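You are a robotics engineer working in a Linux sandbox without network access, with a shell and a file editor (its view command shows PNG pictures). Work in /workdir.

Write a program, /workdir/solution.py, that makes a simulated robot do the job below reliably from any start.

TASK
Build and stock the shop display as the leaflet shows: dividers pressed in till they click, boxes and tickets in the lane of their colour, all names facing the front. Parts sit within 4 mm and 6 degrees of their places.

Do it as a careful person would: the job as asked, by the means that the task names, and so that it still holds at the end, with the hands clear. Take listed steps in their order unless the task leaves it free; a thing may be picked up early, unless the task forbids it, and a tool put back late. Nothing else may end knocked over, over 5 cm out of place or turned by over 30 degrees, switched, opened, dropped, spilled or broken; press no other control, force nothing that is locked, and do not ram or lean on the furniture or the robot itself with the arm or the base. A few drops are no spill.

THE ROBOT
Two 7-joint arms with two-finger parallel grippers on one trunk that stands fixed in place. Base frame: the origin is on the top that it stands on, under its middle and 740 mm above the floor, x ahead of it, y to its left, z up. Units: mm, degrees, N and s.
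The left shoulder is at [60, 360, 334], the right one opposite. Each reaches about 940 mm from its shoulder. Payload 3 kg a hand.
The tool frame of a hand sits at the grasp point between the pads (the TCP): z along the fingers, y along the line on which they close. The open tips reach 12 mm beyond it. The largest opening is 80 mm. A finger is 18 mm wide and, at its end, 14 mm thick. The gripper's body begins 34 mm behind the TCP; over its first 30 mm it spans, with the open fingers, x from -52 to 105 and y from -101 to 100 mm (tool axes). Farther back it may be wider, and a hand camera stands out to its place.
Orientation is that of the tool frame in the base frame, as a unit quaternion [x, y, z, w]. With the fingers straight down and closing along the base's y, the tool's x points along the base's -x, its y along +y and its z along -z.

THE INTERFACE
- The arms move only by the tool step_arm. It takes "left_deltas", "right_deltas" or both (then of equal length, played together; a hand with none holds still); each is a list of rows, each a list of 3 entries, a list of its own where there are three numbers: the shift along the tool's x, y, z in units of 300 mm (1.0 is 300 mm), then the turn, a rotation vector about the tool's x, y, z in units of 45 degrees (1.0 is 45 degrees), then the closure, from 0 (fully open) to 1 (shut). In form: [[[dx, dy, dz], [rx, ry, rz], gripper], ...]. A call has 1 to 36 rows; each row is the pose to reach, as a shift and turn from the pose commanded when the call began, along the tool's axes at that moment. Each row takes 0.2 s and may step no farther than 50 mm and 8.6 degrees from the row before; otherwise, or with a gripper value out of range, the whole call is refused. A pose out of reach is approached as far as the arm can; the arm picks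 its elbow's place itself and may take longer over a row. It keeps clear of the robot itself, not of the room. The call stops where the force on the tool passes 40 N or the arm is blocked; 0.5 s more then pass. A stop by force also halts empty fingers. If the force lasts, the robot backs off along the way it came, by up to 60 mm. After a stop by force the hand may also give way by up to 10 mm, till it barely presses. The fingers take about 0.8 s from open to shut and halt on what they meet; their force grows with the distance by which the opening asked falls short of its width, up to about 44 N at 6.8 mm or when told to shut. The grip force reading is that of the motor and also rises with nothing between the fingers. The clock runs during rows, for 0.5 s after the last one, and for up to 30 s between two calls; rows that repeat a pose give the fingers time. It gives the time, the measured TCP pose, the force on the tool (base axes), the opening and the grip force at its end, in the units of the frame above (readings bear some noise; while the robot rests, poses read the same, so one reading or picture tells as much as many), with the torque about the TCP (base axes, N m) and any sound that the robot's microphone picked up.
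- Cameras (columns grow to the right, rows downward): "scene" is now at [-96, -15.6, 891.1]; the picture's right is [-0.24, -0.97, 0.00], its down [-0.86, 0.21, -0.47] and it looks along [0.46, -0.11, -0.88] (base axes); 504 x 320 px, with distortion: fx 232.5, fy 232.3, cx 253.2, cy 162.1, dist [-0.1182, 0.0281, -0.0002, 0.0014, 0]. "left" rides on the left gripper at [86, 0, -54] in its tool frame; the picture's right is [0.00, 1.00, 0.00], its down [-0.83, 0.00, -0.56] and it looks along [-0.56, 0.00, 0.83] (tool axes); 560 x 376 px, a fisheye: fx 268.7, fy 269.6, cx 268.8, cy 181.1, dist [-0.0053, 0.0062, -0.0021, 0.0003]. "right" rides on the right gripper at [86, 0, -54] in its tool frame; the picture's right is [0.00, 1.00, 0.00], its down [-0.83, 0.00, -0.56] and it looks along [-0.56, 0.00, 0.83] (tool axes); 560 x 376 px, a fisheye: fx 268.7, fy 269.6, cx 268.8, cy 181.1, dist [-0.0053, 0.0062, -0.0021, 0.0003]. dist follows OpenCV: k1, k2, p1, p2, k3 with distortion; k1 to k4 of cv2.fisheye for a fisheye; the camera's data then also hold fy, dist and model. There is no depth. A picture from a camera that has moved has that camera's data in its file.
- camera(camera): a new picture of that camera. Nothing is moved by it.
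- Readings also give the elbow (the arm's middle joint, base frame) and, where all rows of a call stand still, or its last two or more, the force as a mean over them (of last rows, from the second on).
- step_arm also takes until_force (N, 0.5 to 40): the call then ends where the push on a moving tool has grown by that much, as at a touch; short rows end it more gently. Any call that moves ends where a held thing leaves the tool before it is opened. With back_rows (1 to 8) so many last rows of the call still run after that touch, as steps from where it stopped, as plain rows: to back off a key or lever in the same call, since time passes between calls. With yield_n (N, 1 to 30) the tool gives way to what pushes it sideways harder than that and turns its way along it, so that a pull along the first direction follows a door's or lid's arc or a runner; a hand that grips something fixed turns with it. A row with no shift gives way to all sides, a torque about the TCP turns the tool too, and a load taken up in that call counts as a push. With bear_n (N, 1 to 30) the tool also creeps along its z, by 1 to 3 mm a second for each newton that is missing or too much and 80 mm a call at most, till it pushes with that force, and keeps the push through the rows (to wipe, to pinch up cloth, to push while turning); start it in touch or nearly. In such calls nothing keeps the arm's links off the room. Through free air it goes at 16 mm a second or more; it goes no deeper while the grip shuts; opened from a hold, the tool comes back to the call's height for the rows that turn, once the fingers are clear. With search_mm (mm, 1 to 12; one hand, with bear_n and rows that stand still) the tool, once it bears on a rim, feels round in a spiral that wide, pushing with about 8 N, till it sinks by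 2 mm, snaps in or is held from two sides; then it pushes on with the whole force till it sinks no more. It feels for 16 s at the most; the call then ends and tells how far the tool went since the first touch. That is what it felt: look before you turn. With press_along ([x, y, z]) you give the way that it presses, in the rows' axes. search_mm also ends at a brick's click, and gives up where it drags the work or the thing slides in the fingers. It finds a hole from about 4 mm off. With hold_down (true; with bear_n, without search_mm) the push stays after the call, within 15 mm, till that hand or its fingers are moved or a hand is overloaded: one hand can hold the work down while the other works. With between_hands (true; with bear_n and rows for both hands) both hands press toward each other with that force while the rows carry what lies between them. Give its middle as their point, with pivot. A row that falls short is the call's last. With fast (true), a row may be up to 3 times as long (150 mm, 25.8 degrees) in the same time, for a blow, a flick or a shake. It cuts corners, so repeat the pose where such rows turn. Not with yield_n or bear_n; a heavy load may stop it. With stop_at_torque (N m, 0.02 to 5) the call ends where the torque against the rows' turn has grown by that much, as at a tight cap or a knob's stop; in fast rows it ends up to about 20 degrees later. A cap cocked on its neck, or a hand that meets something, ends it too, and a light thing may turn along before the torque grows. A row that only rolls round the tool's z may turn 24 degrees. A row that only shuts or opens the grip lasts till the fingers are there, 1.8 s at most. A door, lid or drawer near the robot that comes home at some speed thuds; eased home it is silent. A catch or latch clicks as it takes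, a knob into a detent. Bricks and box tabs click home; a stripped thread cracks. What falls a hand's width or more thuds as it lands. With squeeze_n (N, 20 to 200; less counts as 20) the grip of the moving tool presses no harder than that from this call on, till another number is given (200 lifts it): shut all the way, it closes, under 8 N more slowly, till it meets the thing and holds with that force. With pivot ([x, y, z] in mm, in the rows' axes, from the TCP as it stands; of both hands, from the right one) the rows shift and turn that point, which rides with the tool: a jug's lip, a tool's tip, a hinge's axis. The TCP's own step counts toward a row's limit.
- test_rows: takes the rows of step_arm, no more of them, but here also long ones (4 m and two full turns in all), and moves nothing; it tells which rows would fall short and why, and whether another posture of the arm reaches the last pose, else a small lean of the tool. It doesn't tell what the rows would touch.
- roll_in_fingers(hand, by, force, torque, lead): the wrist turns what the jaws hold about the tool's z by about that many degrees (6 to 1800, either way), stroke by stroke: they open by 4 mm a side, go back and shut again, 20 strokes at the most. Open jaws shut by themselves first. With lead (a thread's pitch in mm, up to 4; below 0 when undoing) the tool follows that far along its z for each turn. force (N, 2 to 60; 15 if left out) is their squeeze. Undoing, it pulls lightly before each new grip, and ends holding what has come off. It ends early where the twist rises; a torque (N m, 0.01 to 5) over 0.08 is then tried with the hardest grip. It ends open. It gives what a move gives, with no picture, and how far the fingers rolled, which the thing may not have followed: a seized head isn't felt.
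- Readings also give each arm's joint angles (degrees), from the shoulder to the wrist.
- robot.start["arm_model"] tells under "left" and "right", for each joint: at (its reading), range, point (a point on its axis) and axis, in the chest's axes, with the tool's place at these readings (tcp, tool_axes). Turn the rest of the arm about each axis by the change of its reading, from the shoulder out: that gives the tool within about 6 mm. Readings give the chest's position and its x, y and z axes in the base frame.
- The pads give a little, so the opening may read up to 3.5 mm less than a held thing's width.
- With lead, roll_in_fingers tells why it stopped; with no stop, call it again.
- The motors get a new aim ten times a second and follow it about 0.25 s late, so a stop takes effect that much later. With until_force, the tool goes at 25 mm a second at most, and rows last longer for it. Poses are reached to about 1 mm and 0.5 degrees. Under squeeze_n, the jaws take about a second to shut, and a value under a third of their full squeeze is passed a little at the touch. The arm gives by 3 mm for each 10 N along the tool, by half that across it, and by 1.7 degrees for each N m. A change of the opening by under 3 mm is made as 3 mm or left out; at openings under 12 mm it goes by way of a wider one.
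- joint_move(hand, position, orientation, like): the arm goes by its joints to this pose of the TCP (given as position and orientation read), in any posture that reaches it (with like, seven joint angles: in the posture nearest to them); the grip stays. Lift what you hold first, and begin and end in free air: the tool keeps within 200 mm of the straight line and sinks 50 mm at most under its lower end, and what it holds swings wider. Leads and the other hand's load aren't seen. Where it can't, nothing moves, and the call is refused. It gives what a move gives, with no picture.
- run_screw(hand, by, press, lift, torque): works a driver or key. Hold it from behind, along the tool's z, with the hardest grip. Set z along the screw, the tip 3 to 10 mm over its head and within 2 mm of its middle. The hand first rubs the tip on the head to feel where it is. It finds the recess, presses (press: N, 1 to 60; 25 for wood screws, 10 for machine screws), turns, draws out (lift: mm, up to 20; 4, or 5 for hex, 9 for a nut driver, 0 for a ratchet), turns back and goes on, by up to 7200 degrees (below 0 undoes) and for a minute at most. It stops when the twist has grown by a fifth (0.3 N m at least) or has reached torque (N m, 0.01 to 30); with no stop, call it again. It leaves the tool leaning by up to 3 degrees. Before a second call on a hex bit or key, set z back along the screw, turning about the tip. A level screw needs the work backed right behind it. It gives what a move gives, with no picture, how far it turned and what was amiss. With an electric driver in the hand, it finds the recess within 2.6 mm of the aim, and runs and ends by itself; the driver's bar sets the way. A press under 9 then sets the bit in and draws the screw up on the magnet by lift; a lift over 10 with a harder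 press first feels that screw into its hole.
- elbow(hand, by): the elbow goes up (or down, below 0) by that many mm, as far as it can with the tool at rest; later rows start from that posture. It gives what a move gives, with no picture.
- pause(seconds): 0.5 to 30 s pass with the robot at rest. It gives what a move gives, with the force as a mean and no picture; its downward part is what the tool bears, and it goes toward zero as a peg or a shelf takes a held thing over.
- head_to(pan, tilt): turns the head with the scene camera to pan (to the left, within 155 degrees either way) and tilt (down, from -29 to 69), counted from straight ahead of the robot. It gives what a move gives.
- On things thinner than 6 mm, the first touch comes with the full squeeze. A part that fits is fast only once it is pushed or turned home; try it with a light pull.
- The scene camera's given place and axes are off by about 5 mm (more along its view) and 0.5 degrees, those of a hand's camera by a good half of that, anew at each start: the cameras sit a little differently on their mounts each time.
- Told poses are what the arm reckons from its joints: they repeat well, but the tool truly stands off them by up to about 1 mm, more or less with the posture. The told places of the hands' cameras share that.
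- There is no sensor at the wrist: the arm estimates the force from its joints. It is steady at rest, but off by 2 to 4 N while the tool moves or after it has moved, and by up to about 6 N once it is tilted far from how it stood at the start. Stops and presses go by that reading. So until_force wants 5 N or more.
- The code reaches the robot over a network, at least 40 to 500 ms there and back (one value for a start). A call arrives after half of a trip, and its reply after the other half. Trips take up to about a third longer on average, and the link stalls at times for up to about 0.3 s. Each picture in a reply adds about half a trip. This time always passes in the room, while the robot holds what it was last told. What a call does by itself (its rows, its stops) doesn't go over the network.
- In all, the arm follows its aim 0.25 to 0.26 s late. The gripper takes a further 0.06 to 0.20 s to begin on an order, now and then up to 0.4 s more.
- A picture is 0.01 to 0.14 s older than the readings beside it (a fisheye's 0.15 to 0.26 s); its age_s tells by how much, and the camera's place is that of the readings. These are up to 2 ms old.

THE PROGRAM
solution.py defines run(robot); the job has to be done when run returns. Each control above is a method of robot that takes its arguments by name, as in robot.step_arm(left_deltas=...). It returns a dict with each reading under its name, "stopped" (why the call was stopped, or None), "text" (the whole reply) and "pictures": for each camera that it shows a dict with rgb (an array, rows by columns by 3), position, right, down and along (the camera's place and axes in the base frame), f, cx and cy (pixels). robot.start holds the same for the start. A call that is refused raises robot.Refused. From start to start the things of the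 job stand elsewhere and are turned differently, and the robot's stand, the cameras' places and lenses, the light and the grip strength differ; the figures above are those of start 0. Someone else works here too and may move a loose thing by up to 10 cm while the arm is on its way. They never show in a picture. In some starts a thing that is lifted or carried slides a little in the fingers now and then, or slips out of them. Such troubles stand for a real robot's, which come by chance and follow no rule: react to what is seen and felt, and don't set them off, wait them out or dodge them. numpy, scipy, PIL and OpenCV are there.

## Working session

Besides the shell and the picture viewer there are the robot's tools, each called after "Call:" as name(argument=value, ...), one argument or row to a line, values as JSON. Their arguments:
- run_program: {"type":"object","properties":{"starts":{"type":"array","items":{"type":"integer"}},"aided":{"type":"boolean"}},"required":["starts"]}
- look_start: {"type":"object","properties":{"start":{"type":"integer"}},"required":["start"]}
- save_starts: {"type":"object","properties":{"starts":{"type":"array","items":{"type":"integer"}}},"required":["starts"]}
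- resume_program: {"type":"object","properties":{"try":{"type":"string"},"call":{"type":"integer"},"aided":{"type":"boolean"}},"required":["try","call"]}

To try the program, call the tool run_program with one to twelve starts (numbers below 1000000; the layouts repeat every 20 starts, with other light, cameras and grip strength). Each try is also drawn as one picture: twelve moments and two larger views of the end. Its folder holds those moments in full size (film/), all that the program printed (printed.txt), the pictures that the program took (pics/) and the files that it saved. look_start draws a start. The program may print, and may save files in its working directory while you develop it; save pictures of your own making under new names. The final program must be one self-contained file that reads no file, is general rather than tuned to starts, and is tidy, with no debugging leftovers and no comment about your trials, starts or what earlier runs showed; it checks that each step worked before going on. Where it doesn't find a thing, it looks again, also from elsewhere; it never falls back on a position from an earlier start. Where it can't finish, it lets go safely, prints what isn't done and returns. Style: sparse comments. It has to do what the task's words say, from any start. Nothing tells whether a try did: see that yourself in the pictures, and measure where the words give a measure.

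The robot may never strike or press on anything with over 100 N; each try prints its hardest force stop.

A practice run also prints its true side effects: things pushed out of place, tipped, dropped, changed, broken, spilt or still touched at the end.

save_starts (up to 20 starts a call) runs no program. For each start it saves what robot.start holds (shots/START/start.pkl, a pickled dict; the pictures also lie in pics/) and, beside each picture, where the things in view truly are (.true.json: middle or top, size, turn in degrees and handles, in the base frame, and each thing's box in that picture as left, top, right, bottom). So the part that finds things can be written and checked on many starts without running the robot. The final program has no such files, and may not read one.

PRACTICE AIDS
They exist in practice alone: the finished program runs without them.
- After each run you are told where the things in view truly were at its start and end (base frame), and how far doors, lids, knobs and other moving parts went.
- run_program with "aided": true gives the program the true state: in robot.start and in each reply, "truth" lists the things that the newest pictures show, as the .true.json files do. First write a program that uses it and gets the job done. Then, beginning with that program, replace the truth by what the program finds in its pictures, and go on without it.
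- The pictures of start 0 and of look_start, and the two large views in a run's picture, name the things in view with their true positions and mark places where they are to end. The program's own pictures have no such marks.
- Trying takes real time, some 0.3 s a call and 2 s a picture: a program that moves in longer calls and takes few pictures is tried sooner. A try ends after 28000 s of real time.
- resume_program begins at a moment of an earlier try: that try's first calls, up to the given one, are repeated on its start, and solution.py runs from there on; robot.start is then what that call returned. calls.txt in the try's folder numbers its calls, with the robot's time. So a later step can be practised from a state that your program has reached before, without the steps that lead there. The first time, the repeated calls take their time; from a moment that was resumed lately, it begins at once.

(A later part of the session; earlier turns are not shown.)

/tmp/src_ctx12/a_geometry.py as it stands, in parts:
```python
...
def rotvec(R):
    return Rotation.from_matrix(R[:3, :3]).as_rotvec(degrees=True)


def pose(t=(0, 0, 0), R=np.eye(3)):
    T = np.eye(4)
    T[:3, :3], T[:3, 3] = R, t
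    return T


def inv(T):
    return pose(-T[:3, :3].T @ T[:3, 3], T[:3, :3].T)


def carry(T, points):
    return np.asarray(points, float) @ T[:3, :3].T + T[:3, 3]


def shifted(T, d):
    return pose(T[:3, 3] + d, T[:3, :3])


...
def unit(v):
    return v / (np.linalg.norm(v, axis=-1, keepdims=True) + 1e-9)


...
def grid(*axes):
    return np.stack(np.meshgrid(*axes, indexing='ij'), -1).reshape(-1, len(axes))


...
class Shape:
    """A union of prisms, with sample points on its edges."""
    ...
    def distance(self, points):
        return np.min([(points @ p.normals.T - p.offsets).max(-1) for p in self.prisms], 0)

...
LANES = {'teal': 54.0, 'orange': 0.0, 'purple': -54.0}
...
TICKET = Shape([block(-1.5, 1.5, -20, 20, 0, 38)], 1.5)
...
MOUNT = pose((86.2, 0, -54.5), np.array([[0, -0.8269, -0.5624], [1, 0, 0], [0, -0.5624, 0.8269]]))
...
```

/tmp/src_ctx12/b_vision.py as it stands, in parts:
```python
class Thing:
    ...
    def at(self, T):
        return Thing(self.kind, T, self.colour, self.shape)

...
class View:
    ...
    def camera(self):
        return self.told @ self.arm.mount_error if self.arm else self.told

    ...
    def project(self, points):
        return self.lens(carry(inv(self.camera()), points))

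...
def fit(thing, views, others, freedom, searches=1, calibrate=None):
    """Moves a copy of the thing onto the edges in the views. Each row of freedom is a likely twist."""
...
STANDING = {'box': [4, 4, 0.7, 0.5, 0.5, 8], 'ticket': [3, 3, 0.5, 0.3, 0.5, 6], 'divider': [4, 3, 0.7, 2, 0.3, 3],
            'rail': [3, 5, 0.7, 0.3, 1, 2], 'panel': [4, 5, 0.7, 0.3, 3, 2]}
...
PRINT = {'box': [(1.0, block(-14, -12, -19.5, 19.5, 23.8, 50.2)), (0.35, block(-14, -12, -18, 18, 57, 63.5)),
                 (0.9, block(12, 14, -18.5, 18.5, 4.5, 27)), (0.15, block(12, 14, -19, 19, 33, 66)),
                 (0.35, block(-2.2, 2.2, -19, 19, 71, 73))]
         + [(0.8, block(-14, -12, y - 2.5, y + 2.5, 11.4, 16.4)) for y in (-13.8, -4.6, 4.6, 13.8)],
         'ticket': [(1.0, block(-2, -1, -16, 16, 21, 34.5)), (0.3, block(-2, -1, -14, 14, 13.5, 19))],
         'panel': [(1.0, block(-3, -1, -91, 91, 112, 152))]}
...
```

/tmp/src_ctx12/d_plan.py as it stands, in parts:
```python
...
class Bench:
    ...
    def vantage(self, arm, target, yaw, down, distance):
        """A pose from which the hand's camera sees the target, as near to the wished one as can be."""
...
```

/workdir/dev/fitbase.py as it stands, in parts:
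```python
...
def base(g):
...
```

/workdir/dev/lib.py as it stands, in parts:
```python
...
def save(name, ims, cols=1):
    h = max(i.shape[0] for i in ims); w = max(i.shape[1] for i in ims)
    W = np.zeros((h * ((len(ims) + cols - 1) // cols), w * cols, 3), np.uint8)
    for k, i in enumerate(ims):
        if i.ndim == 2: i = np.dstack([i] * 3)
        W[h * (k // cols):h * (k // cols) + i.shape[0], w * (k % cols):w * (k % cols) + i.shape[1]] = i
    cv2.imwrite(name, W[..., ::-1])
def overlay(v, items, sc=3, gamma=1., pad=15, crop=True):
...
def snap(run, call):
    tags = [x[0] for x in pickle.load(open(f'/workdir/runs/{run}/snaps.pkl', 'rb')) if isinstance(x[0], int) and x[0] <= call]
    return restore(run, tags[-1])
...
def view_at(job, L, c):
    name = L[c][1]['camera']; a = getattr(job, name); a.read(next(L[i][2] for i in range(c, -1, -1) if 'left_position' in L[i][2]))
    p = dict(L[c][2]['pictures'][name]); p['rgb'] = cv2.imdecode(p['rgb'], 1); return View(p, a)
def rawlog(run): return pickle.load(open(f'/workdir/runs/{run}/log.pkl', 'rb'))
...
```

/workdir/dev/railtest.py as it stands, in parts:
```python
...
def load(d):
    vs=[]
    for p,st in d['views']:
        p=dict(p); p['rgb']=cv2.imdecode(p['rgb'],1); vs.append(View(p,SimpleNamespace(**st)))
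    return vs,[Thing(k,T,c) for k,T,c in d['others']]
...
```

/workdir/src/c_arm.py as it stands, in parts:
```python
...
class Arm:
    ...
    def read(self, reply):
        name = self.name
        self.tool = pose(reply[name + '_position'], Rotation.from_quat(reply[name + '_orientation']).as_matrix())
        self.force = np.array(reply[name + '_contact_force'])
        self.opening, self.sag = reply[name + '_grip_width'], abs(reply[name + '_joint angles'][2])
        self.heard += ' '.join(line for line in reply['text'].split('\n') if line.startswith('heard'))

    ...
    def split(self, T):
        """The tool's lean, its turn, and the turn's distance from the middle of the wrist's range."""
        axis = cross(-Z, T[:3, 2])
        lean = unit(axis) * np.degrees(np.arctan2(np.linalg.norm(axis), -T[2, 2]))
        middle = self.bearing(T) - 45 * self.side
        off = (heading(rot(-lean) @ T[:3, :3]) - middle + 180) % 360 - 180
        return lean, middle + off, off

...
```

```bash
cd /workdir; awk '/STEP \(.ticket., .teal/{f=1} f' runs/044_start229/notes.txt | head -60 | cut -c1-230 | sed 's/array(//g; s/  */ /g'
```

```text
[413] STEP ('ticket', 'teal', (-45.7, 54.0, 13)) 1
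[417] plan [('teal ticket', 'right', [-5.0, 0.0, 44.0], 40, [253.0, 271.0, 9.0])] 6
[421] pick teal ticket right [-5.17 0. 43.88] -0.0 [-13. 0. 179.] moved [-0.08 0.18 -0.03] [ 0.01 -0. -0.13] 0.66 63 <err [-0.1 1. 0.2] yaw -0 tilt 0>
[424] grasp teal ticket right 40 39.0 [0.8 0.6 2. ] <err [-0.1 0. 0.2] yaw -0 tilt 0>
[429] held teal ticket <err [-0.1 1. -0.4] yaw -0 tilt 1>
[429] hold teal ticket ([0.1, 0.3, -0.9], [0.0, -1.0, 0.0], 0.94, 48) ([0.1, 0.3, -0.9], [0.0, -1.0, 0.0], 0.94, 48)
[431] lower ticket True 0.4 [-0.8 0. 0.5] 
[433] STEP ('ticket', 'teal', (-45.7, 54.0, 13)) 2
[435] plan [('teal ticket', 'right', [-5.0, 0.0, 44.0], 40, [307.0, 65.0, 29.0])] 1
[439] pick teal ticket right [-5.17 0. 43.88] -0.0 [ 13. -0. 179.] moved [ 0.17 -0.67 -0.04] [ 0. -0.01 0.16] 0.66 62 <err [ 0.2 0.1 -0. ] yaw -0 tilt 0>
[442] grasp teal ticket right 40 39.4 [-0.8 -1.5 -0.3] <err [ 0.2 0.1 -0. ] yaw -0 tilt 0>
[447] held teal ticket <err [-0.5 0.5 0. ] yaw 0 tilt 0>
[447] hold teal ticket ([-0.7, 0.2, 1.1], [0.0, 2.0, 0.0], 0.7, 38) ([-0.7, 0.2, 1.1], [0.0, 2.0, 0.0], 0.7, 38)
[447] base [-0.29 0.03 -0.1 ] [ 0.09 0.1 -0.45] 0.61 102
[451] lower ticket False 0.1 [-0.5 0.5 1.2] 
[452] STOP stopped in row 1 (right hand): the force on the tool passed its limit at 40 N (the readings are from after the stop); the commanded pose is now the measured one
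[452] TROUBLE stopped in row 1 (right hand): the force on the tool passed its limit at 40 N (the readings are from after the stop)
[458] held teal ticket <err [ 0.3 -79.9 36.3] yaw 180 tilt 0>
[458] hold teal ticket ([0.2, 0.0, -0.4], [0.0, 0.0, 0.0], 0.0, -21) ([0.2, 0.0, -0.4], [0.0, 0.0, 0.0], 0.0, -21)
[460] lower ticket False -5.1 [-1.8 -0.2 1.1] 
[480] gone teal ticket
[480] stock [('purple ticket', [253., 350., 28.]), 0, 0.77, 0.86)]
[480] STEP ('ticket', 'purple', (-45.7, -54.0, 13)) 1
[488] TEST right hand would fall short: row 2, 3 (row 2: the arm would meet the other arm; short by 17.0 mm and 1.0 degrees; another posture 
[492] plan [('purple ticket', 'right', [0.0, 0.0, 34.0], 40, [253.0, 270.0, 9.0])] 21
[493] TEST right hand would fall short: row 6, 7 (row 6: the arm would meet the other arm; short by 56.0 mm and 2.0 degrees; another posture 
[496] pick purple ticket right [ 0. 0. 34.] 0.0 [ -0. 0. 180.] moved [ 0.64 0.6 -0.05] [ 0.01 0.02 -0.26] 0.65 64 <err [0.6 1. 0.2] yaw -1 tilt 0>
[499] grasp purple ticket right 40 39.4 [-1.5 0.9 -0.2] <err [ 0.6 -0. 0.2] yaw -0 tilt 0>
[504] held purple ticket <err [0.8 0.3 0.3] yaw -0 tilt 1>
[504] hold purple ticket ([-0.4, 0.2, -0.2], [-0.0, -1.0, 0.0], 0.92, 34) ([-0.4, 0.2, -0.2], [-0.0, -1.0, 0.0], 0.92, 34)
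[506] lower ticket True 0.2 [-0.4 -1.5 4.2] 
[509] STEP ('ticket', 'purple', (-45.7, -54.0, 13)) 2
[511] plan [('purple ticket', 'right', [-5.0, 0.0, 44.0], 40, [307.0, -43.0, 28.0])] 2
[515] pick purple ticket right [-5.17 0. 43.88] -0.0 [ 13. -0. 179.] moved [-0.77 -0.1 -0.06] [ 0. -0.02 0.01] 0.7 62 <err [-0.5 1. -0.1] yaw -0 tilt 0>
[518] grasp purple ticket right 40 39.0 [-1.9 1.5 3.3] <err [-0.5 0. -0.1] yaw -0 tilt 0>
[523] held purple ticket <err [ 0.1 0.3 -0.2] yaw -0 tilt 1>
[523] hold purple ticket ([-1.3, 0.3, 0.9], [0.0, -0.0, 0.0], 0.89, 47) ([-1.3, 0.3, 0.9], [0.0, -0.0, 0.0], 0.89, 47)
[523] base [-0.65 -0.2 0.19] [ 0.1 0.11 -0.55] 0.42 107
[527] lower ticket False -0.3 [0.5 0.5 2.9] 
[534] confirm purple ticket [ 0.54 -0.15 0.09] [ 0.01 0.02 -0.85] 0.65 69 <err [ 0.4 0.7 -1. ] yaw -1 tilt 0> <err [-0.1 0.9 -1.1] yaw -0 tilt 0>
[534] STEP ('ticket', 'teal', (-45.7, 54.0, 13)) 3
[551] stock []
[561] front teal ticket 0.04393464200981411 0.015839645950671253 0.0 [117.57 -4.22 133.14] <err [195.1 198.6 36.6] yaw -63 tilt 0>
[573] plan [('teal ticket', 'left', [0.0, 13.0, 32.0], 3, [252.0, 270.0, 9.0])] 13
[576] pick teal ticket left [ 0. 12.73 31.73] -15.0 [ 6. 4. -164.] moved [-1.47 -0.16 0.55] [ 0.12 -0.39 0.31] 0.0 76 <err [194.2 203.5 36. ] yaw 122 tilt 0>
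[585] TROUBLE the teal ticket is not where it was
[597] stock []
[597] STEP ('ticket', 'teal', (-45.7, 54.0, 13)) 4
[610] stock []
[620] front teal ticket 0.11991826401830044 0.029481192517157525 0.0 [ 99.14 1.94 146.76] <err [197.4 198.5 37.8] yaw -65 tilt 0>
[629] plan [('teal ticket', 'right', [0.0, 7.0, 36.0], 3, [252.0, 270.0, 9.0])] 10
[632] pick teal ticket right [ 0. 6.74 35.69] 0.0 [11. 13. 21.] moved [ 1.53 -6.07 -0.86] [-2.09 -0.94 0.88] 0.0 96 <err [194.6 197.6 36.4] yaw 118 tilt 0>
[642] TROUBLE the teal ticket is not where it was
[658] stock []
[658] STEP ('ticket', 'teal', (-45.7, 54.0, 13)) 5
[668] stock []
[678] front teal ticket 0.130043360320199 0.0351825048223595 0.0 [ 95.99 1.95 149.75] <err [197.6 197.5 36.8] yaw -62 tilt 0>
[690] plan [('teal ticket', 'left', [0.0, 13.0, 32.0], 3, [252.0, 270.0, 9.0])] 14
[693] pick teal ticket left [ 0. 12.73 31.73] -0.0 [ 14. 23. -157.] moved [ 0.24 -0.31 -0.02] [-0.03 0.1 -0.38] 0.0 56 <err [195.8 203.1 34.5] yaw 121 tilt 0>
[702] TROUBLE the teal ticket is not where it was
```

```bash
cd /workdir; cat > /tmp/v.py <<'E'
import sys; sys.path.insert(0,'/workdir/dev')
from lib import *
run='044_start233'; L=rawlog(run); job=snap(run,480)
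calls=[i for i,l in enumerate(L) if l[0]=='camera' and (497<i<515)]
print(calls)
ims=[]
goal=job.bench.base.pose@pose((-45.7,-54,13))
for c in calls:
    v=view_at(job,L,c)
    print(L[c][1],v.camera()[:3,3]-goal[:3,3])
    ims.append(overlay(v,[(TICKET,goal)],4,0.7,pad=25)[:560,:700])
save('/tmp/o.png',ims,2)
E
python /tmp/v.py
```

```text
[498, 506, 509, 513]
{'camera': 'left'} [ 25.02   4.82 170.47]
{'camera': 'right'} [-94.55 -23.29 169.91]
{'camera': 'right'} [ 84.37 -21.54 220.57]
{'camera': 'right'} [-34.97  63.58 228.21]
```

View /tmp/o.png

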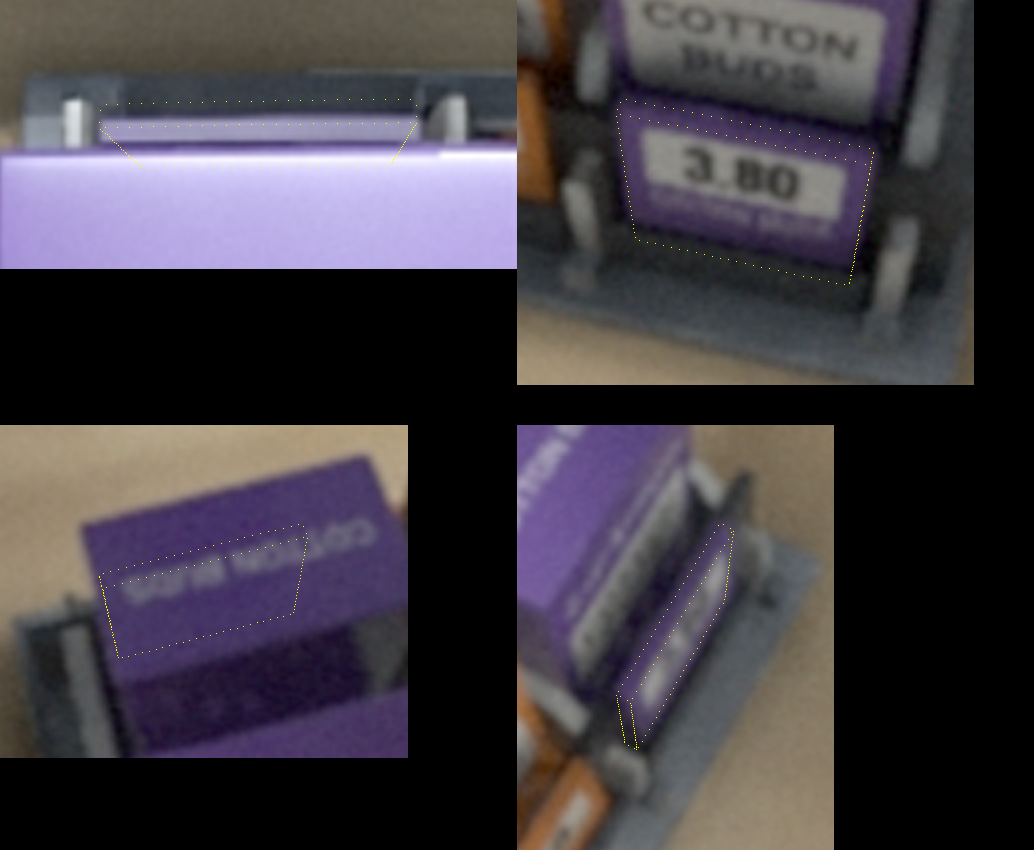

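```bash
cd /workdir; cat > dev/endtilt.py <<'E'
import pickle,glob,sys,os,numpy as np
from collections import Counter,defaultdict
C=defaultdict(Counter)
for d in sorted(sum([glob.glob(f'/workdir/runs/{p}*') for p in sys.argv[1:]],[])):
    if not os.path.exists(d+'/log.pkl') or 'built and stocked' not in open(d+'/printed.txt').read() and '044' not in d: continue
    L=pickle.load(open(d+'/log.pkl','rb'))
    cams=[r for n,k,r in L if n=='camera' and 'truth' in r][-3:]
    best={}
    for r in cams:
        for t in r['truth']: best[t['name'],tuple(np.round(np.array(t['centre'])/15))]=t
    for t in best.values():
        k=t['name'].split()[-1]; C[k][t['tilt']]+=1
        if t['tilt']>2 and k!='leaflet': print(d[-12:],t['name'],t['centre'],t['tilt'])
for k,c in C.items(): print(k,sorted(c.items()))
E
python dev/endtilt.py 034 035 036 040 041 043 044
```

```text
035_start121 teal price ticket [388.0, 199.0, 268.0] 49
036_start158 teal price ticket [257.0, 14.0, 41.0] 3
036_start158 orange price ticket [257.0, -41.0, 41.0] 4
036_start158 purple price ticket [257.0, -94.0, 41.0] 4
040_start184 purple price ticket [388.0, 5.0, 218.0] 42
040_start191 purple price ticket [388.0, 48.0, 229.0] 65
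040_start191 purple price ticket [305.0, -194.0, 87.0] 7
040_start194 orange price ticket [307.0, -91.0, 41.0] 3
040_start194 purple price ticket [307.0, -144.0, 41.0] 3
043_start224 teal price ticket [307.0, 64.0, 41.0] 4
043_start224 purple price ticket [307.0, -44.0, 41.0] 4
043_start227 teal price ticket [257.0, -86.0, 41.0] 3
043_start227 orange price ticket [257.0, -141.0, 41.0] 3
043_start227 purple price ticket [256.0, -195.0, 41.0] 4
044_start232 orange price ticket [307.0, 9.0, 41.0] 3
044_start232 purple price ticket [307.0, -45.0, 41.0] 4
044_start233 teal price ticket [307.0, -36.0, 41.0] 3
044_start233 orange price ticket [307.0, -90.0, 41.0] 4
044_start233 purple price ticket [307.0, -144.0, 41.0] 4
rail [(0, 30), (2, 6)]
panel [(0, 26), (1, 8)]
box [(0, 204)]
ticket [(0, 96), (1, 3), (2, 4), (3, 7), (4, 8), (7, 1), (42, 1), (49, 1), (65, 1)]
divider [(0, 136)]
base [(0, 33)]
board [(0, 2)]
leaflet [(0, 3)]
```

```bash
cd /workdir; cat > dev/tickdata.py <<'E'
import sys,re,os; sys.path.insert(0,'/workdir/dev')
from lib import *
out=[]
for d in sorted(glob.glob('/workdir/runs/0[34]*')):
    run=d.split('/')[-1]
    if run<'033' or not all(os.path.exists(f'{d}/{f}') for f in ('notes.txt','snaps.pkl','log.pkl')): continue
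    notes=open(d+'/notes.txt').read().split('\n')
    if not any('calibrate' in l for l in notes): continue
    marks=[(int(m[1]),m[2],m[3]) for l in notes if (m:=re.match(r'\[(\d+)\] (confirm|inspect) (\w+) ticket',l))]
    if not marks: continue
    L=rawlog(run); last=None
    for c,what,col in marks:
        if what=='inspect' and col!='orange': continue
        job=snap(run,c)
        n=3 if what=='inspect' else 4 if last and last[0]==col and c-last[1]<22 else 1
        last=(col,c)
        cams=[i for i in range(c+1) if L[i][0]=='camera'][-n:]
        vs=[]
        for k in cams:
            name=L[k][1]['camera']; a=getattr(job,name); a.read(next(L[i][2] for i in range(k,-1,-1) if 'left_position' in L[i][2]))
            vs.append((dict(L[k][2]['pictures'][name]),dict(name=name,tool=a.tool,opening=a.opening,mount_error=a.mount_error,wood=a.wood)))
        tr={x['name'].split()[0]:x for i in range(c+1) for x in L[i][2].get('truth',[]) if 'ticket' in x['name'] and L[i][0]=='camera'}
        b=job.bench
        out.append(dict(run=run,call=c,what=what,col=col,views=vs,truth=tr,base=b.base.pose,others=[(o.kind,o.pose,o.colour) for o in [b.base]+[t for t in b.things if t.placed and t.kind!='ticket']]))
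pickle.dump(out,open('/workdir/dev/tick.pkl','wb')); print(len(out),Counter((o['what'],len(o['views'])) for o in out))
E
time python dev/tickdata.py 2>&1 | tail -3
cat > dev/ticktest.py <<'E'
import sys; sys.path.insert(0,'/workdir/dev')
from lib import *
D=pickle.load(open('/workdir/dev/tick.pkl','rb'))
def load(d):
    vs=[]
    for p,st in d['views']:
        p=dict(p); p['rgb']=cv2.imdecode(p['rgb'],1); vs.append(View(p,SimpleNamespace(**st)))
    return vs,[Thing(k,T,c) for k,T,c in d['others']]
F={'old':np.diag(STANDING['ticket'])/2,'lean':np.diag([.7,1.5,.3,.15,2,1.5]),'lean2':np.diag([.4,1.5,.3,.15,1.5,1.])}
R={}
for d in D[int(sys.argv[1])::2]:
    vs,others=load(d)
    for col in LANES:
        goal=d['base']@pose((-45.7,LANES[col],13)); t=Thing('ticket',goal,col)
        tr=d['truth'].get(col)
        if tr is None: continue
        e=np.linalg.norm(t.middle-tr['centre']); there=e<4
        if there and d['what']=='confirm' and col!=d['col']: continue
        tests=[('there' if there else 'absent' if e>60 else 'odd',goal)]+[('high',shifted(goal,-8*Z))]*bool(there)
        for name,g in tests:
            for k,f in F.items():
                s=fit(Thing('ticket',g,col),vs,others,f,1+(len(vs)==4))
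                R.setdefault((name,len(vs),k),[]).append((d['run'],d['call'],col,s.quality,s.seen,s.inside,np.linalg.norm(s.middle-t.at(g).middle),np.linalg.norm(rotvec(s.pose@inv(g)))))
pickle.dump(R,open(f'/tmp/tt{sys.argv[1]}.pkl','wb'))
E
(python dev/ticktest.py 0 & python dev/ticktest.py 1; wait)
cat > dev/tickshow.py <<'E'
import pickle,numpy as np
R={}
for k in '01':
    for a,b in pickle.load(open(f'/tmp/tt{k}.pkl','rb')).items(): R.setdefault(a,[]).extend(b)
for k in sorted(R):
    a=np.array([r[3:] for r in R[k]]); ok=(a[:,0]>.35)&(a[:,3]<3+.5*(k[1]>1))&(a[:,4]<5)
    print(k,len(a),'pass',ok.sum(),'q',np.percentile(a[:,0],[0,10,50,90,100]).round(2),'d',np.percentile(a[:,3],[50,90,100]).round(1),'r',np.percentile(a[:,4],[50,90,100]).round(1))
E
python dev/tickshow.py
```

```text
195 Counter({('confirm', 1): 129, ('confirm', 4): 51, ('inspect', 3): 15})
('absent', 1, 'lean') 136 pass 65 q [0.   0.   0.46 0.62 0.7 ] d [1.4 3.2 4.9] r [0.9 3.3 4.7]
('absent', 1, 'lean2') 136 pass 65 q [0.   0.   0.47 0.6  0.72] d [1.1 3.3 6. ] r [0.8 2.6 5. ]
('absent', 1, 'old') 136 pass 60 q [0.   0.   0.48 0.6  0.7 ] d [1.8 3.3 6.2] r [0.4 2.6 7.8]
('absent', 4, 'lean') 60 pass 5 q [0.2  0.27 0.47 0.7  0.81] d [5.  5.8 6.2] r [5.5 7.5 8.4]
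('absent', 4, 'lean2') 60 pass 6 q [0.   0.23 0.47 0.68 0.79] d [4.5 5.6 6.1] r [5.6 7.8 8.8]
('absent', 4, 'old') 60 pass 3 q [0.23 0.35 0.53 0.71 0.87] d [6.2 7.6 8. ] r [0.5 4.1 8.8]
('high', 1, 'lean') 123 pass 81 q [0.   0.   0.58 0.73 0.86] d [0.6 1.6 5. ] r [0.7 2.6 9.1]
('high', 1, 'lean2') 123 pass 85 q [0.   0.   0.55 0.73 0.86] d [0.5 1.2 2.7] r [0.6 2.  4.6]
('high', 1, 'old') 123 pass 80 q [0.   0.   0.58 0.74 0.86] d [1.  2.5 5.9] r [0.2 0.7 1.2]
('high', 3, 'lean') 45 pass 43 q [0.26 0.38 0.47 0.7  0.8 ] d [1.2 1.8 2.4] r [1.8 2.7 3.5]
('high', 3, 'lean2') 45 pass 44 q [0.24 0.38 0.49 0.69 0.78] d [0.9 1.6 2.2] r [1.6 3.  3.8]
('high', 3, 'old') 45 pass 44 q [0.3  0.39 0.54 0.76 0.8 ] d [1.7 2.6 3.4] r [0.8 2.4 3.8]
('high', 4, 'lean') 45 pass 36 q [0.3  0.5  0.64 0.78 0.84] d [1.8 3.6 5.3] r [2.7 6.1 9.3]
('high', 4, 'lean2') 45 pass 38 q [0.33 0.46 0.65 0.78 0.85] d [1.3 2.6 3.1] r [2.6 5.  6.3]
('high', 4, 'old') 45 pass 28 q [0.3  0.45 0.58 0.8  0.88] d [2.8 5.4 6.2] r [1.  4.7 7.1]
('odd', 1, 'lean') 12 pass 1 q [0.   0.   0.03 0.71 0.82] d [2.  3.7 4.1] r [1.2 3.1 8.1]
('odd', 1, 'lean2') 12 pass 1 q [0.   0.   0.03 0.44 0.59] d [1.6 3.4 3.7] r [0.6 2.8 3.4]
('odd', 1, 'old') 12 pass 1 q [0.   0.   0.02 0.47 0.79] d [2.3 4.6 6.9] r [0.2 1.4 1.7]
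('odd', 4, 'lean') 10 pass 7 q [0.06 0.34 0.45 0.56 0.59] d [3.  4.1 5.5] r [1.9 4.2 4.8]
('odd', 4, 'lean2') 10 pass 6 q [0.06 0.31 0.44 0.54 0.55] d [2.5 4.1 5.3] r [1.2 3.1 5.3]
('odd', 4, 'old') 10 pass 3 q [0.06 0.34 0.47 0.61 0.61] d [3.6 6.3 6.6] r [2.  5.5 5.8]
('there', 1, 'lean') 123 pass 81 q [0.   0.   0.61 0.85 0.93] d [0.8 2.  3.7] r [1.3 3.5 5.8]
('there', 1, 'lean2') 123 pass 82 q [0.   0.   0.61 0.85 0.93] d [0.8 1.7 3.5] r [1.1 3.4 4.9]
('there', 1, 'old') 123 pass 78 q [0.   0.   0.6  0.82 0.93] d [1.1 3.  5.3] r [0.2 1.5 3.7]
('there', 3, 'lean') 45 pass 45 q [0.56 0.62 0.72 0.89 0.91] d [0.6 1.4 2.2] r [0.8 2.1 3.8]
('there', 3, 'lean2') 45 pass 45 q [0.58 0.63 0.75 0.89 0.91] d [0.6 1.2 1.7] r [0.8 1.8 2.9]
('there', 3, 'old') 45 pass 45 q [0.5  0.62 0.72 0.87 0.91] d [0.8 1.6 2.2] r [0.6 1.4 4.6]
('there', 4, 'lean') 45 pass 42 q [0.37 0.59 0.83 0.95 0.96] d [0.9 1.7 3.5] r [0.8 2.7 5.6]
('there', 4, 'lean2') 45 pass 44 q [0.47 0.67 0.84 0.94 0.96] d [0.8 1.6 3.3] r [0.8 2.6 5.7]
('there', 4, 'old') 45 pass 43 q [0.52 0.68 0.84 0.95 0.96] d [1.  1.7 4.3] r [0.3 1.  4.7]
real	0m42.219s
user	0m38.545s
sys	0m2.752s
```

```bash
cd /workdir; cat > dev/ticktest2.py <<'E'
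import sys; sys.path.insert(0,'/workdir/dev')
from lib import *
D=pickle.load(open('/workdir/dev/tick.pkl','rb'))
def load(d):
    vs=[]
    for p,st in d['views']:
        p=dict(p); p['rgb']=cv2.imdecode(p['rgb'],1); vs.append(View(p,SimpleNamespace(**st)))
    return vs,[Thing(k,T,c) for k,T,c in d['others']]
def match(thing, views):
    front=-thing.pose[:3,0]
    view=max(views,key=lambda v: unit(v.camera()[:3,3]-thing.middle)@front)
    fr=unit(view.camera()[:3,3]-thing.middle)@front
    at=grid([-1.5],np.arange(-22,23.),np.arange(12,38.))
    wanted=np.maximum(sum(level*(Shape([patch]).distance(at)<0) for level,patch in PRINT['ticket']),np.abs(at[:,1])>20)
    shifts=grid([0],np.arange(-6,7.),np.arange(-8,17.))
    seen=np.ones(len(at),bool)
    sc=[]
    for s in shifts:
        ink=view.ink(thing.colour,view.project(carry(thing.pose,at+s)),seen)
        sc.append(1-np.mean((ink-wanted)**2)/wanted.var())
    k=np.argmax(sc); return fr,sc[k],shifts[k]
R={}
for d in D:
    if len(d['views'])<3: continue
    vs,others=load(d)
    for col in LANES:
        goal=d['base']@pose((-45.7,LANES[col],13)); t=Thing('ticket',goal,col)
        tr=d['truth'].get(col)
        if tr is None: continue
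        e=np.linalg.norm(t.middle-tr['centre']); there=e<4
        name='there' if there else 'absent' if e>60 else 'odd'
        fr,sc,s=match(t,vs)
        R.setdefault(name,[]).append((round(sc,2),round(fr,2),s[1],s[2],d['run'],d['call'],col,(tr['centre']-t.middle).round() if name=='odd' else '',tr['tilt'],tr['yaw']))
for k,r in R.items():
    a=np.array([x[:4] for x in r]); print(k,len(r),*[np.percentile(a[:,j],[0,5,50,95,100]).round(2) for j in range(4)])
    for x in sorted(r,key=lambda x:x[0]*(1 if k=='there' else -1))[:8]: print('   ',*x)
E
python dev/ticktest2.py
```

```text
absent 60 [-0.96 -0.88 -0.81 -0.26  0.03] [0.37 0.39 0.51 0.68 0.76] [-6. -6.  3.  6.  6.] [-7.    1.95  6.   13.1  16.  ]
    0.03 0.52 3.0 8.0 033_start82 459 purple  0 -90.0
    -0.13 0.49 0.0 5.0 036_start146 538 orange  90 -90.0
    -0.21 0.48 -6.0 6.0 033_start82 459 teal  0 -90.0
    -0.26 0.53 2.0 9.0 033_start80 3727 purple  0 -91.0
    -0.27 0.49 6.0 9.0 033_start80 3867 purple  0 89.0
    -0.39 0.49 -6.0 15.0 033_start80 3727 teal  0 -91.0
    -0.43 0.5 -6.0 4.0 036_start158 651 orange  90 -90.0
    -0.55 0.55 2.0 3.0 033_start82 545 purple  0 -90.0
there 128 [-0.16  0.18  0.45  0.7   0.79] [0.24 0.24 0.5  0.73 0.77] [-4. -2.  0.  2.  3.] [-8. -6. -1.  2. 16.]
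    -0.16 0.24 -4.0 -8.0 043_start227 569 purple  4 -90.0
    -0.01 0.77 3.0 16.0 033_start76 689 purple  178 89.0
    0.0 0.24 -4.0 -8.0 041_start187 567 purple  0 -90.0
    0.12 0.43 1.0 1.0 044_start233 513 teal  3 -90.0
    0.13 0.25 -2.0 -8.0 043_start226 451 purple  0 -90.0
    0.15 0.24 -2.0 -6.0 044_start234 451 purple  0 -90.0
    0.18 0.26 -2.0 -8.0 041_start195 481 purple  0 -90.0
    0.18 0.26 -2.0 -4.0 043_start223 504 purple  0 -90.0
odd 10 [-0.46 -0.42 -0.2  -0.05 -0.04] [0.43 0.46 0.53 0.74 0.8 ] [-6.   -5.55 -2.5   2.1   3.  ] [ 2.   2.   4.  15.1 16. ]
    -0.04 0.63 3.0 3.0 033_start82 545 orange [-21.  -1. -23.] 114 -90.0
    -0.06 0.53 -4.0 7.0 033_start82 459 orange [-21.  -1. -23.] 114 -90.0
    -0.13 0.53 -2.0 2.0 033_start80 3867 orange [-3. -3. -9.] 47 -82.0
    -0.19 0.53 -5.0 2.0 033_start80 3727 orange [-2. -3. -8.] 43 -82.0
    -0.2 0.53 -3.0 5.0 033_start80 3955 purple [  1.   2. -14.] 65 -82.0
    -0.21 0.67 0.0 2.0 033_start82 545 teal [-21.   0. -23.] 114 -90.0
    -0.23 0.53 -4.0 16.0 033_start80 3867 teal [-12.  -2.  -9.] 90 -172.0
    -0.32 0.49 -6.0 2.0 033_start80 3955 orange [ -6.  -4. -14.] 65 -82.0
```

```bash
cd /workdir; cat > dev/ticktest2.py <<'E'
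import sys; sys.path.insert(0,'/workdir/dev')
from lib import *
D=pickle.load(open('/workdir/dev/tick.pkl','rb'))
def load(d):
    vs=[]
    for p,st in d['views']:
        p=dict(p); p['rgb']=cv2.imdecode(p['rgb'],1); vs.append(View(p,SimpleNamespace(**st)))
    return vs,[Thing(k,T,c) for k,T,c in d['others']]
def match(thing, views):
    front=-thing.pose[:3,0]
    view=max(views,key=lambda v: unit(v.camera()[:3,3]-thing.middle)@front)
    fr=unit(view.camera()[:3,3]-thing.middle)@front
    at=grid([-1.5],np.arange(-30,31.),np.arange(0,58.))
    ink=view.ink(thing.colour,view.project(carry(thing.pose,at)),np.ones(len(at),bool)).reshape(61,58)
    return fr,ink.astype(np.float32)
out=[]
for d in D:
    if len(d['views'])<3: continue
    vs,others=load(d)
    for col in LANES:
        goal=d['base']@pose((-45.7,LANES[col],13)); t=Thing('ticket',goal,col)
        tr=d['truth'].get(col)
        if tr is None: continue
        e=np.linalg.norm(t.middle-tr['centre']); there=e<4 and abs(tr['yaw']+90)<9
        fr,ink=match(t,vs)
        out.append(('there' if there else 'absent' if e>60 else 'odd',fr,ink,d['run'],d['call'],col,d['what']=='confirm' and col==d['col']))
pickle.dump(out,open('/tmp/ink.pkl','wb'))
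im=lambda o:cv2.resize((255*(1-o[2].T[::-1,::-1])).astype(np.uint8),None,fx=2,fy=2,interpolation=cv2.INTER_NEAREST)
sel=[o for o in out if o[0]=='there' and o[1]>.35][::3][:36]+[o for o in out if o[0]=='absent'][::3][:12]+[o for o in out if o[0]=='odd']
save('/tmp/o.png',[np.pad(im(o),2,constant_values=128) for o in sel],12)
E
python dev/ticktest2.py
```

```text
(no output)
```

View /tmp/o.png

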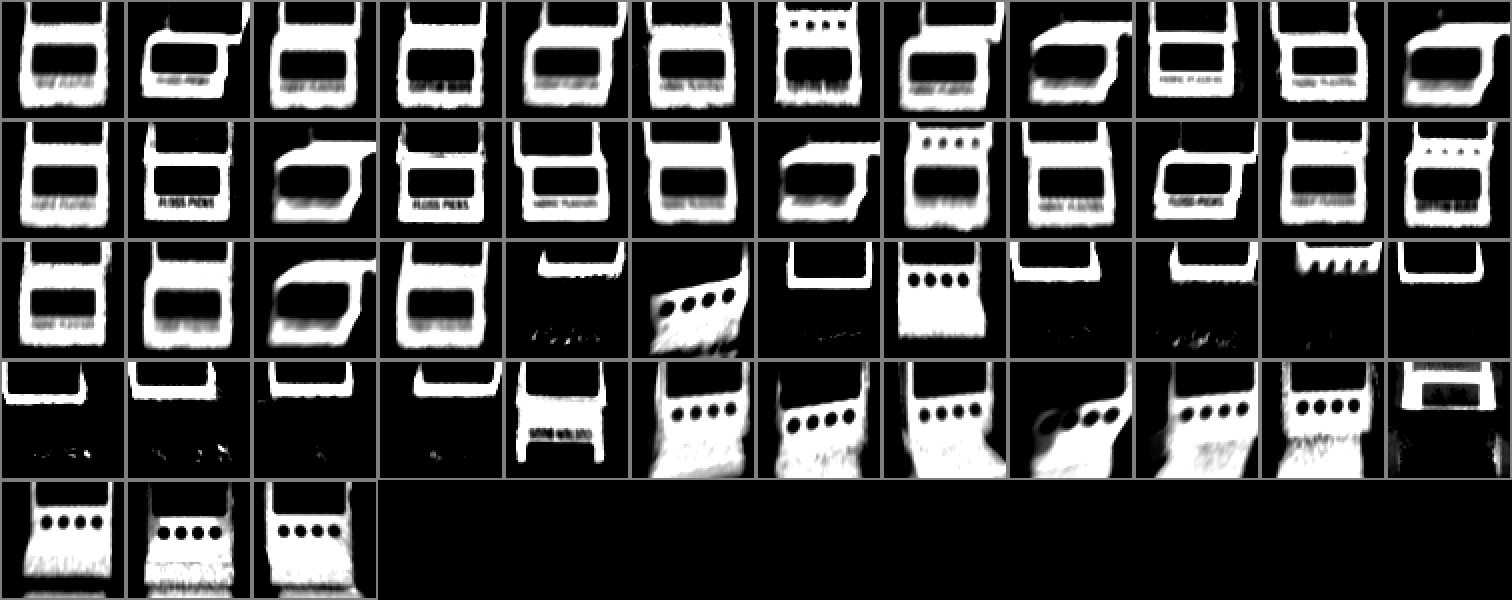

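```bash
cd /workdir; cat > /tmp/v.py <<'E'
import sys; sys.path.insert(0,'/workdir/dev')
from lib import *
out=pickle.load(open('/tmp/ink.pkl','rb'))
at=grid([-1.5],np.arange(-23,24.),np.arange(8,38.))
w=np.maximum(sum(level*(Shape([patch]).distance(at)<0) for level,patch in PRINT['ticket']),np.abs(at[:,1])>20).reshape(47,30).astype(np.float32)
for blur in (0,1.2):
  W=cv2.GaussianBlur(w,(0,0),blur) if blur else w
  R={}
  for name,fr,ink,run,call,col,ded in out:
    m=cv2.matchTemplate(ink,W,cv2.TM_CCOEFF_NORMED); i,j=np.unravel_index(m.argmax(),m.shape)
    R.setdefault(name+('' if fr>.35 else ' steep'),[]).append((round(float(m.max()),2),round(fr,2),i-7,j-8,run,call,col,ded))
  for k,r in R.items():
    a=np.array([x[:4] for x in r]); print(k,len(r),*[np.percentile(a[:,j],[0,5,50,95,100]).round(2) for j in range(4)])
    if blur:
      for x in sorted(r,key=lambda x:x[0]*(1 if 'there' in k else -1))[:4]: print('   ',*x)
for run in ('043_start223','043_start224','043_start225','043_start226','043_start227','044_start230','044_start231'):
    job=snap(run,9999); b=job.bench; s=[]
    for col,y in LANES.items():
        p=carry(b.base.pose,(-45.7,y,32))
        for arm in job.arms:
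            T=b.vantage(arm,p,0,45,170)
            d=None if T is None else (T@MOUNT)[:3,3]-p
            s.append('-' if T is None else f'{arm.name[0]}{-unit(d)[0]:.2f}/{d[1]:.0f}/{np.linalg.norm(d):.0f}')
    print(b.base.pose[:2,3].round(),*s)
E
python /tmp/v.py
```

```text
absent 60 [0.19 0.21 0.26 0.48 0.61] [0.37 0.39 0.51 0.68 0.76] [-7. -7.  3.  7.  7.] [-2.  1.  5. 20. 20.]
there 82 [0.59 0.65 0.78 0.86 0.88] [0.35 0.4  0.54 0.73 0.77] [-2.   -1.    0.    1.95  3.  ] [-3. -2.  0.  2.  3.]
odd 11 [0.24 0.3  0.5  0.6  0.63] [0.43 0.46 0.53 0.78 0.8 ] [-7.  -6.  -2.   3.5  4. ] [-2.  -1.5 18.  20.  20. ]
there steep 45 [0.47 0.57 0.71 0.87 0.91] [0.24 0.24 0.25 0.27 0.27] [-2. -2.  0.  1.  1.] [-8.  -7.6 -1.   2.  20. ]
absent 60 [0.18 0.2  0.24 0.52 0.61] [0.37 0.39 0.51 0.68 0.76] [-7. -7.  3.  7.  7.] [-2.  0.  5. 20. 20.]
    0.61 0.52 3 8 033_start82 459 purple False
    0.56 0.49 7 20 033_start80 3867 purple False
    0.54 0.53 3 20 033_start80 3727 purple False
    0.52 0.49 -7 16 033_start80 3727 teal False
there 82 [0.64 0.71 0.84 0.91 0.91] [0.35 0.4  0.54 0.73 0.77] [-2.   -1.    0.    1.95  3.  ] [-3. -2.  0.  1.  3.]
    0.64 0.43 -1 1 044_start233 513 teal False
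    0.69 0.73 1 -2 040_start190 495 teal True
    0.7 0.35 0 -1 034_start103 546 teal False
    0.71 0.42 0 -1 034_start100 731 teal False
odd 11 [0.26 0.34 0.54 0.66 0.69] [0.43 0.46 0.53 0.78 0.8 ] [-7.  -6.  -1.   3.5  4. ] [-2.  -1.  19.  19.5 20. ]
    0.69 0.77 3 19 033_start76 689 purple True
    0.62 0.63 4 19 033_start82 545 orange False
    0.59 0.53 -2 19 033_start80 3867 orange False
    0.58 0.67 -1 18 033_start82 545 teal True
there steep 45 [0.52 0.63 0.77 0.92 0.95] [0.24 0.24 0.25 0.27 0.27] [-2.  -1.8  0.   1.   1. ] [-8.  -6.8 -3.   1.8 20. ]
    0.52 0.24 -2 -8 043_start227 569 purple False
    0.61 0.24 0 20 041_start187 567 purple False
    0.62 0.25 -1 -5 041_start182 598 purple False
    0.65 0.24 -1 -6 043_start225 493 purple False
[303. -91.] l0.71/0/170 r0.71/0/170 l0.71/0/170 r0.66/51/210 l0.71/0/170 r0.40/-30/210
[353.   9.] l0.71/0/170 r0.71/0/170 l0.71/0/170 r0.71/0/170 l0.71/0/170 r0.71/0/170
[303. -40.] l0.71/0/170 r0.71/0/170 l0.71/0/170 r0.71/0/170 l0.71/0/170 r0.66/51/210
[353. -90.] l0.71/0/170 r0.71/0/170 l0.71/0/170 r0.71/0/170 l0.71/0/170 r0.42/0/210
[ 304. -140.] l0.71/0/170 r0.57/0/210 l0.71/0/170 r0.40/-30/210 l0.71/0/170 -
[303.  10.] l0.71/0/170 r0.71/0/170 l0.71/0/170 r0.71/0/170 l0.71/0/170 r0.71/0/170
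[ 352. -139.] l0.71/0/170 r0.71/0/170 l0.71/0/170 r0.42/0/210 l0.71/0/170 r0.42/0/210
```

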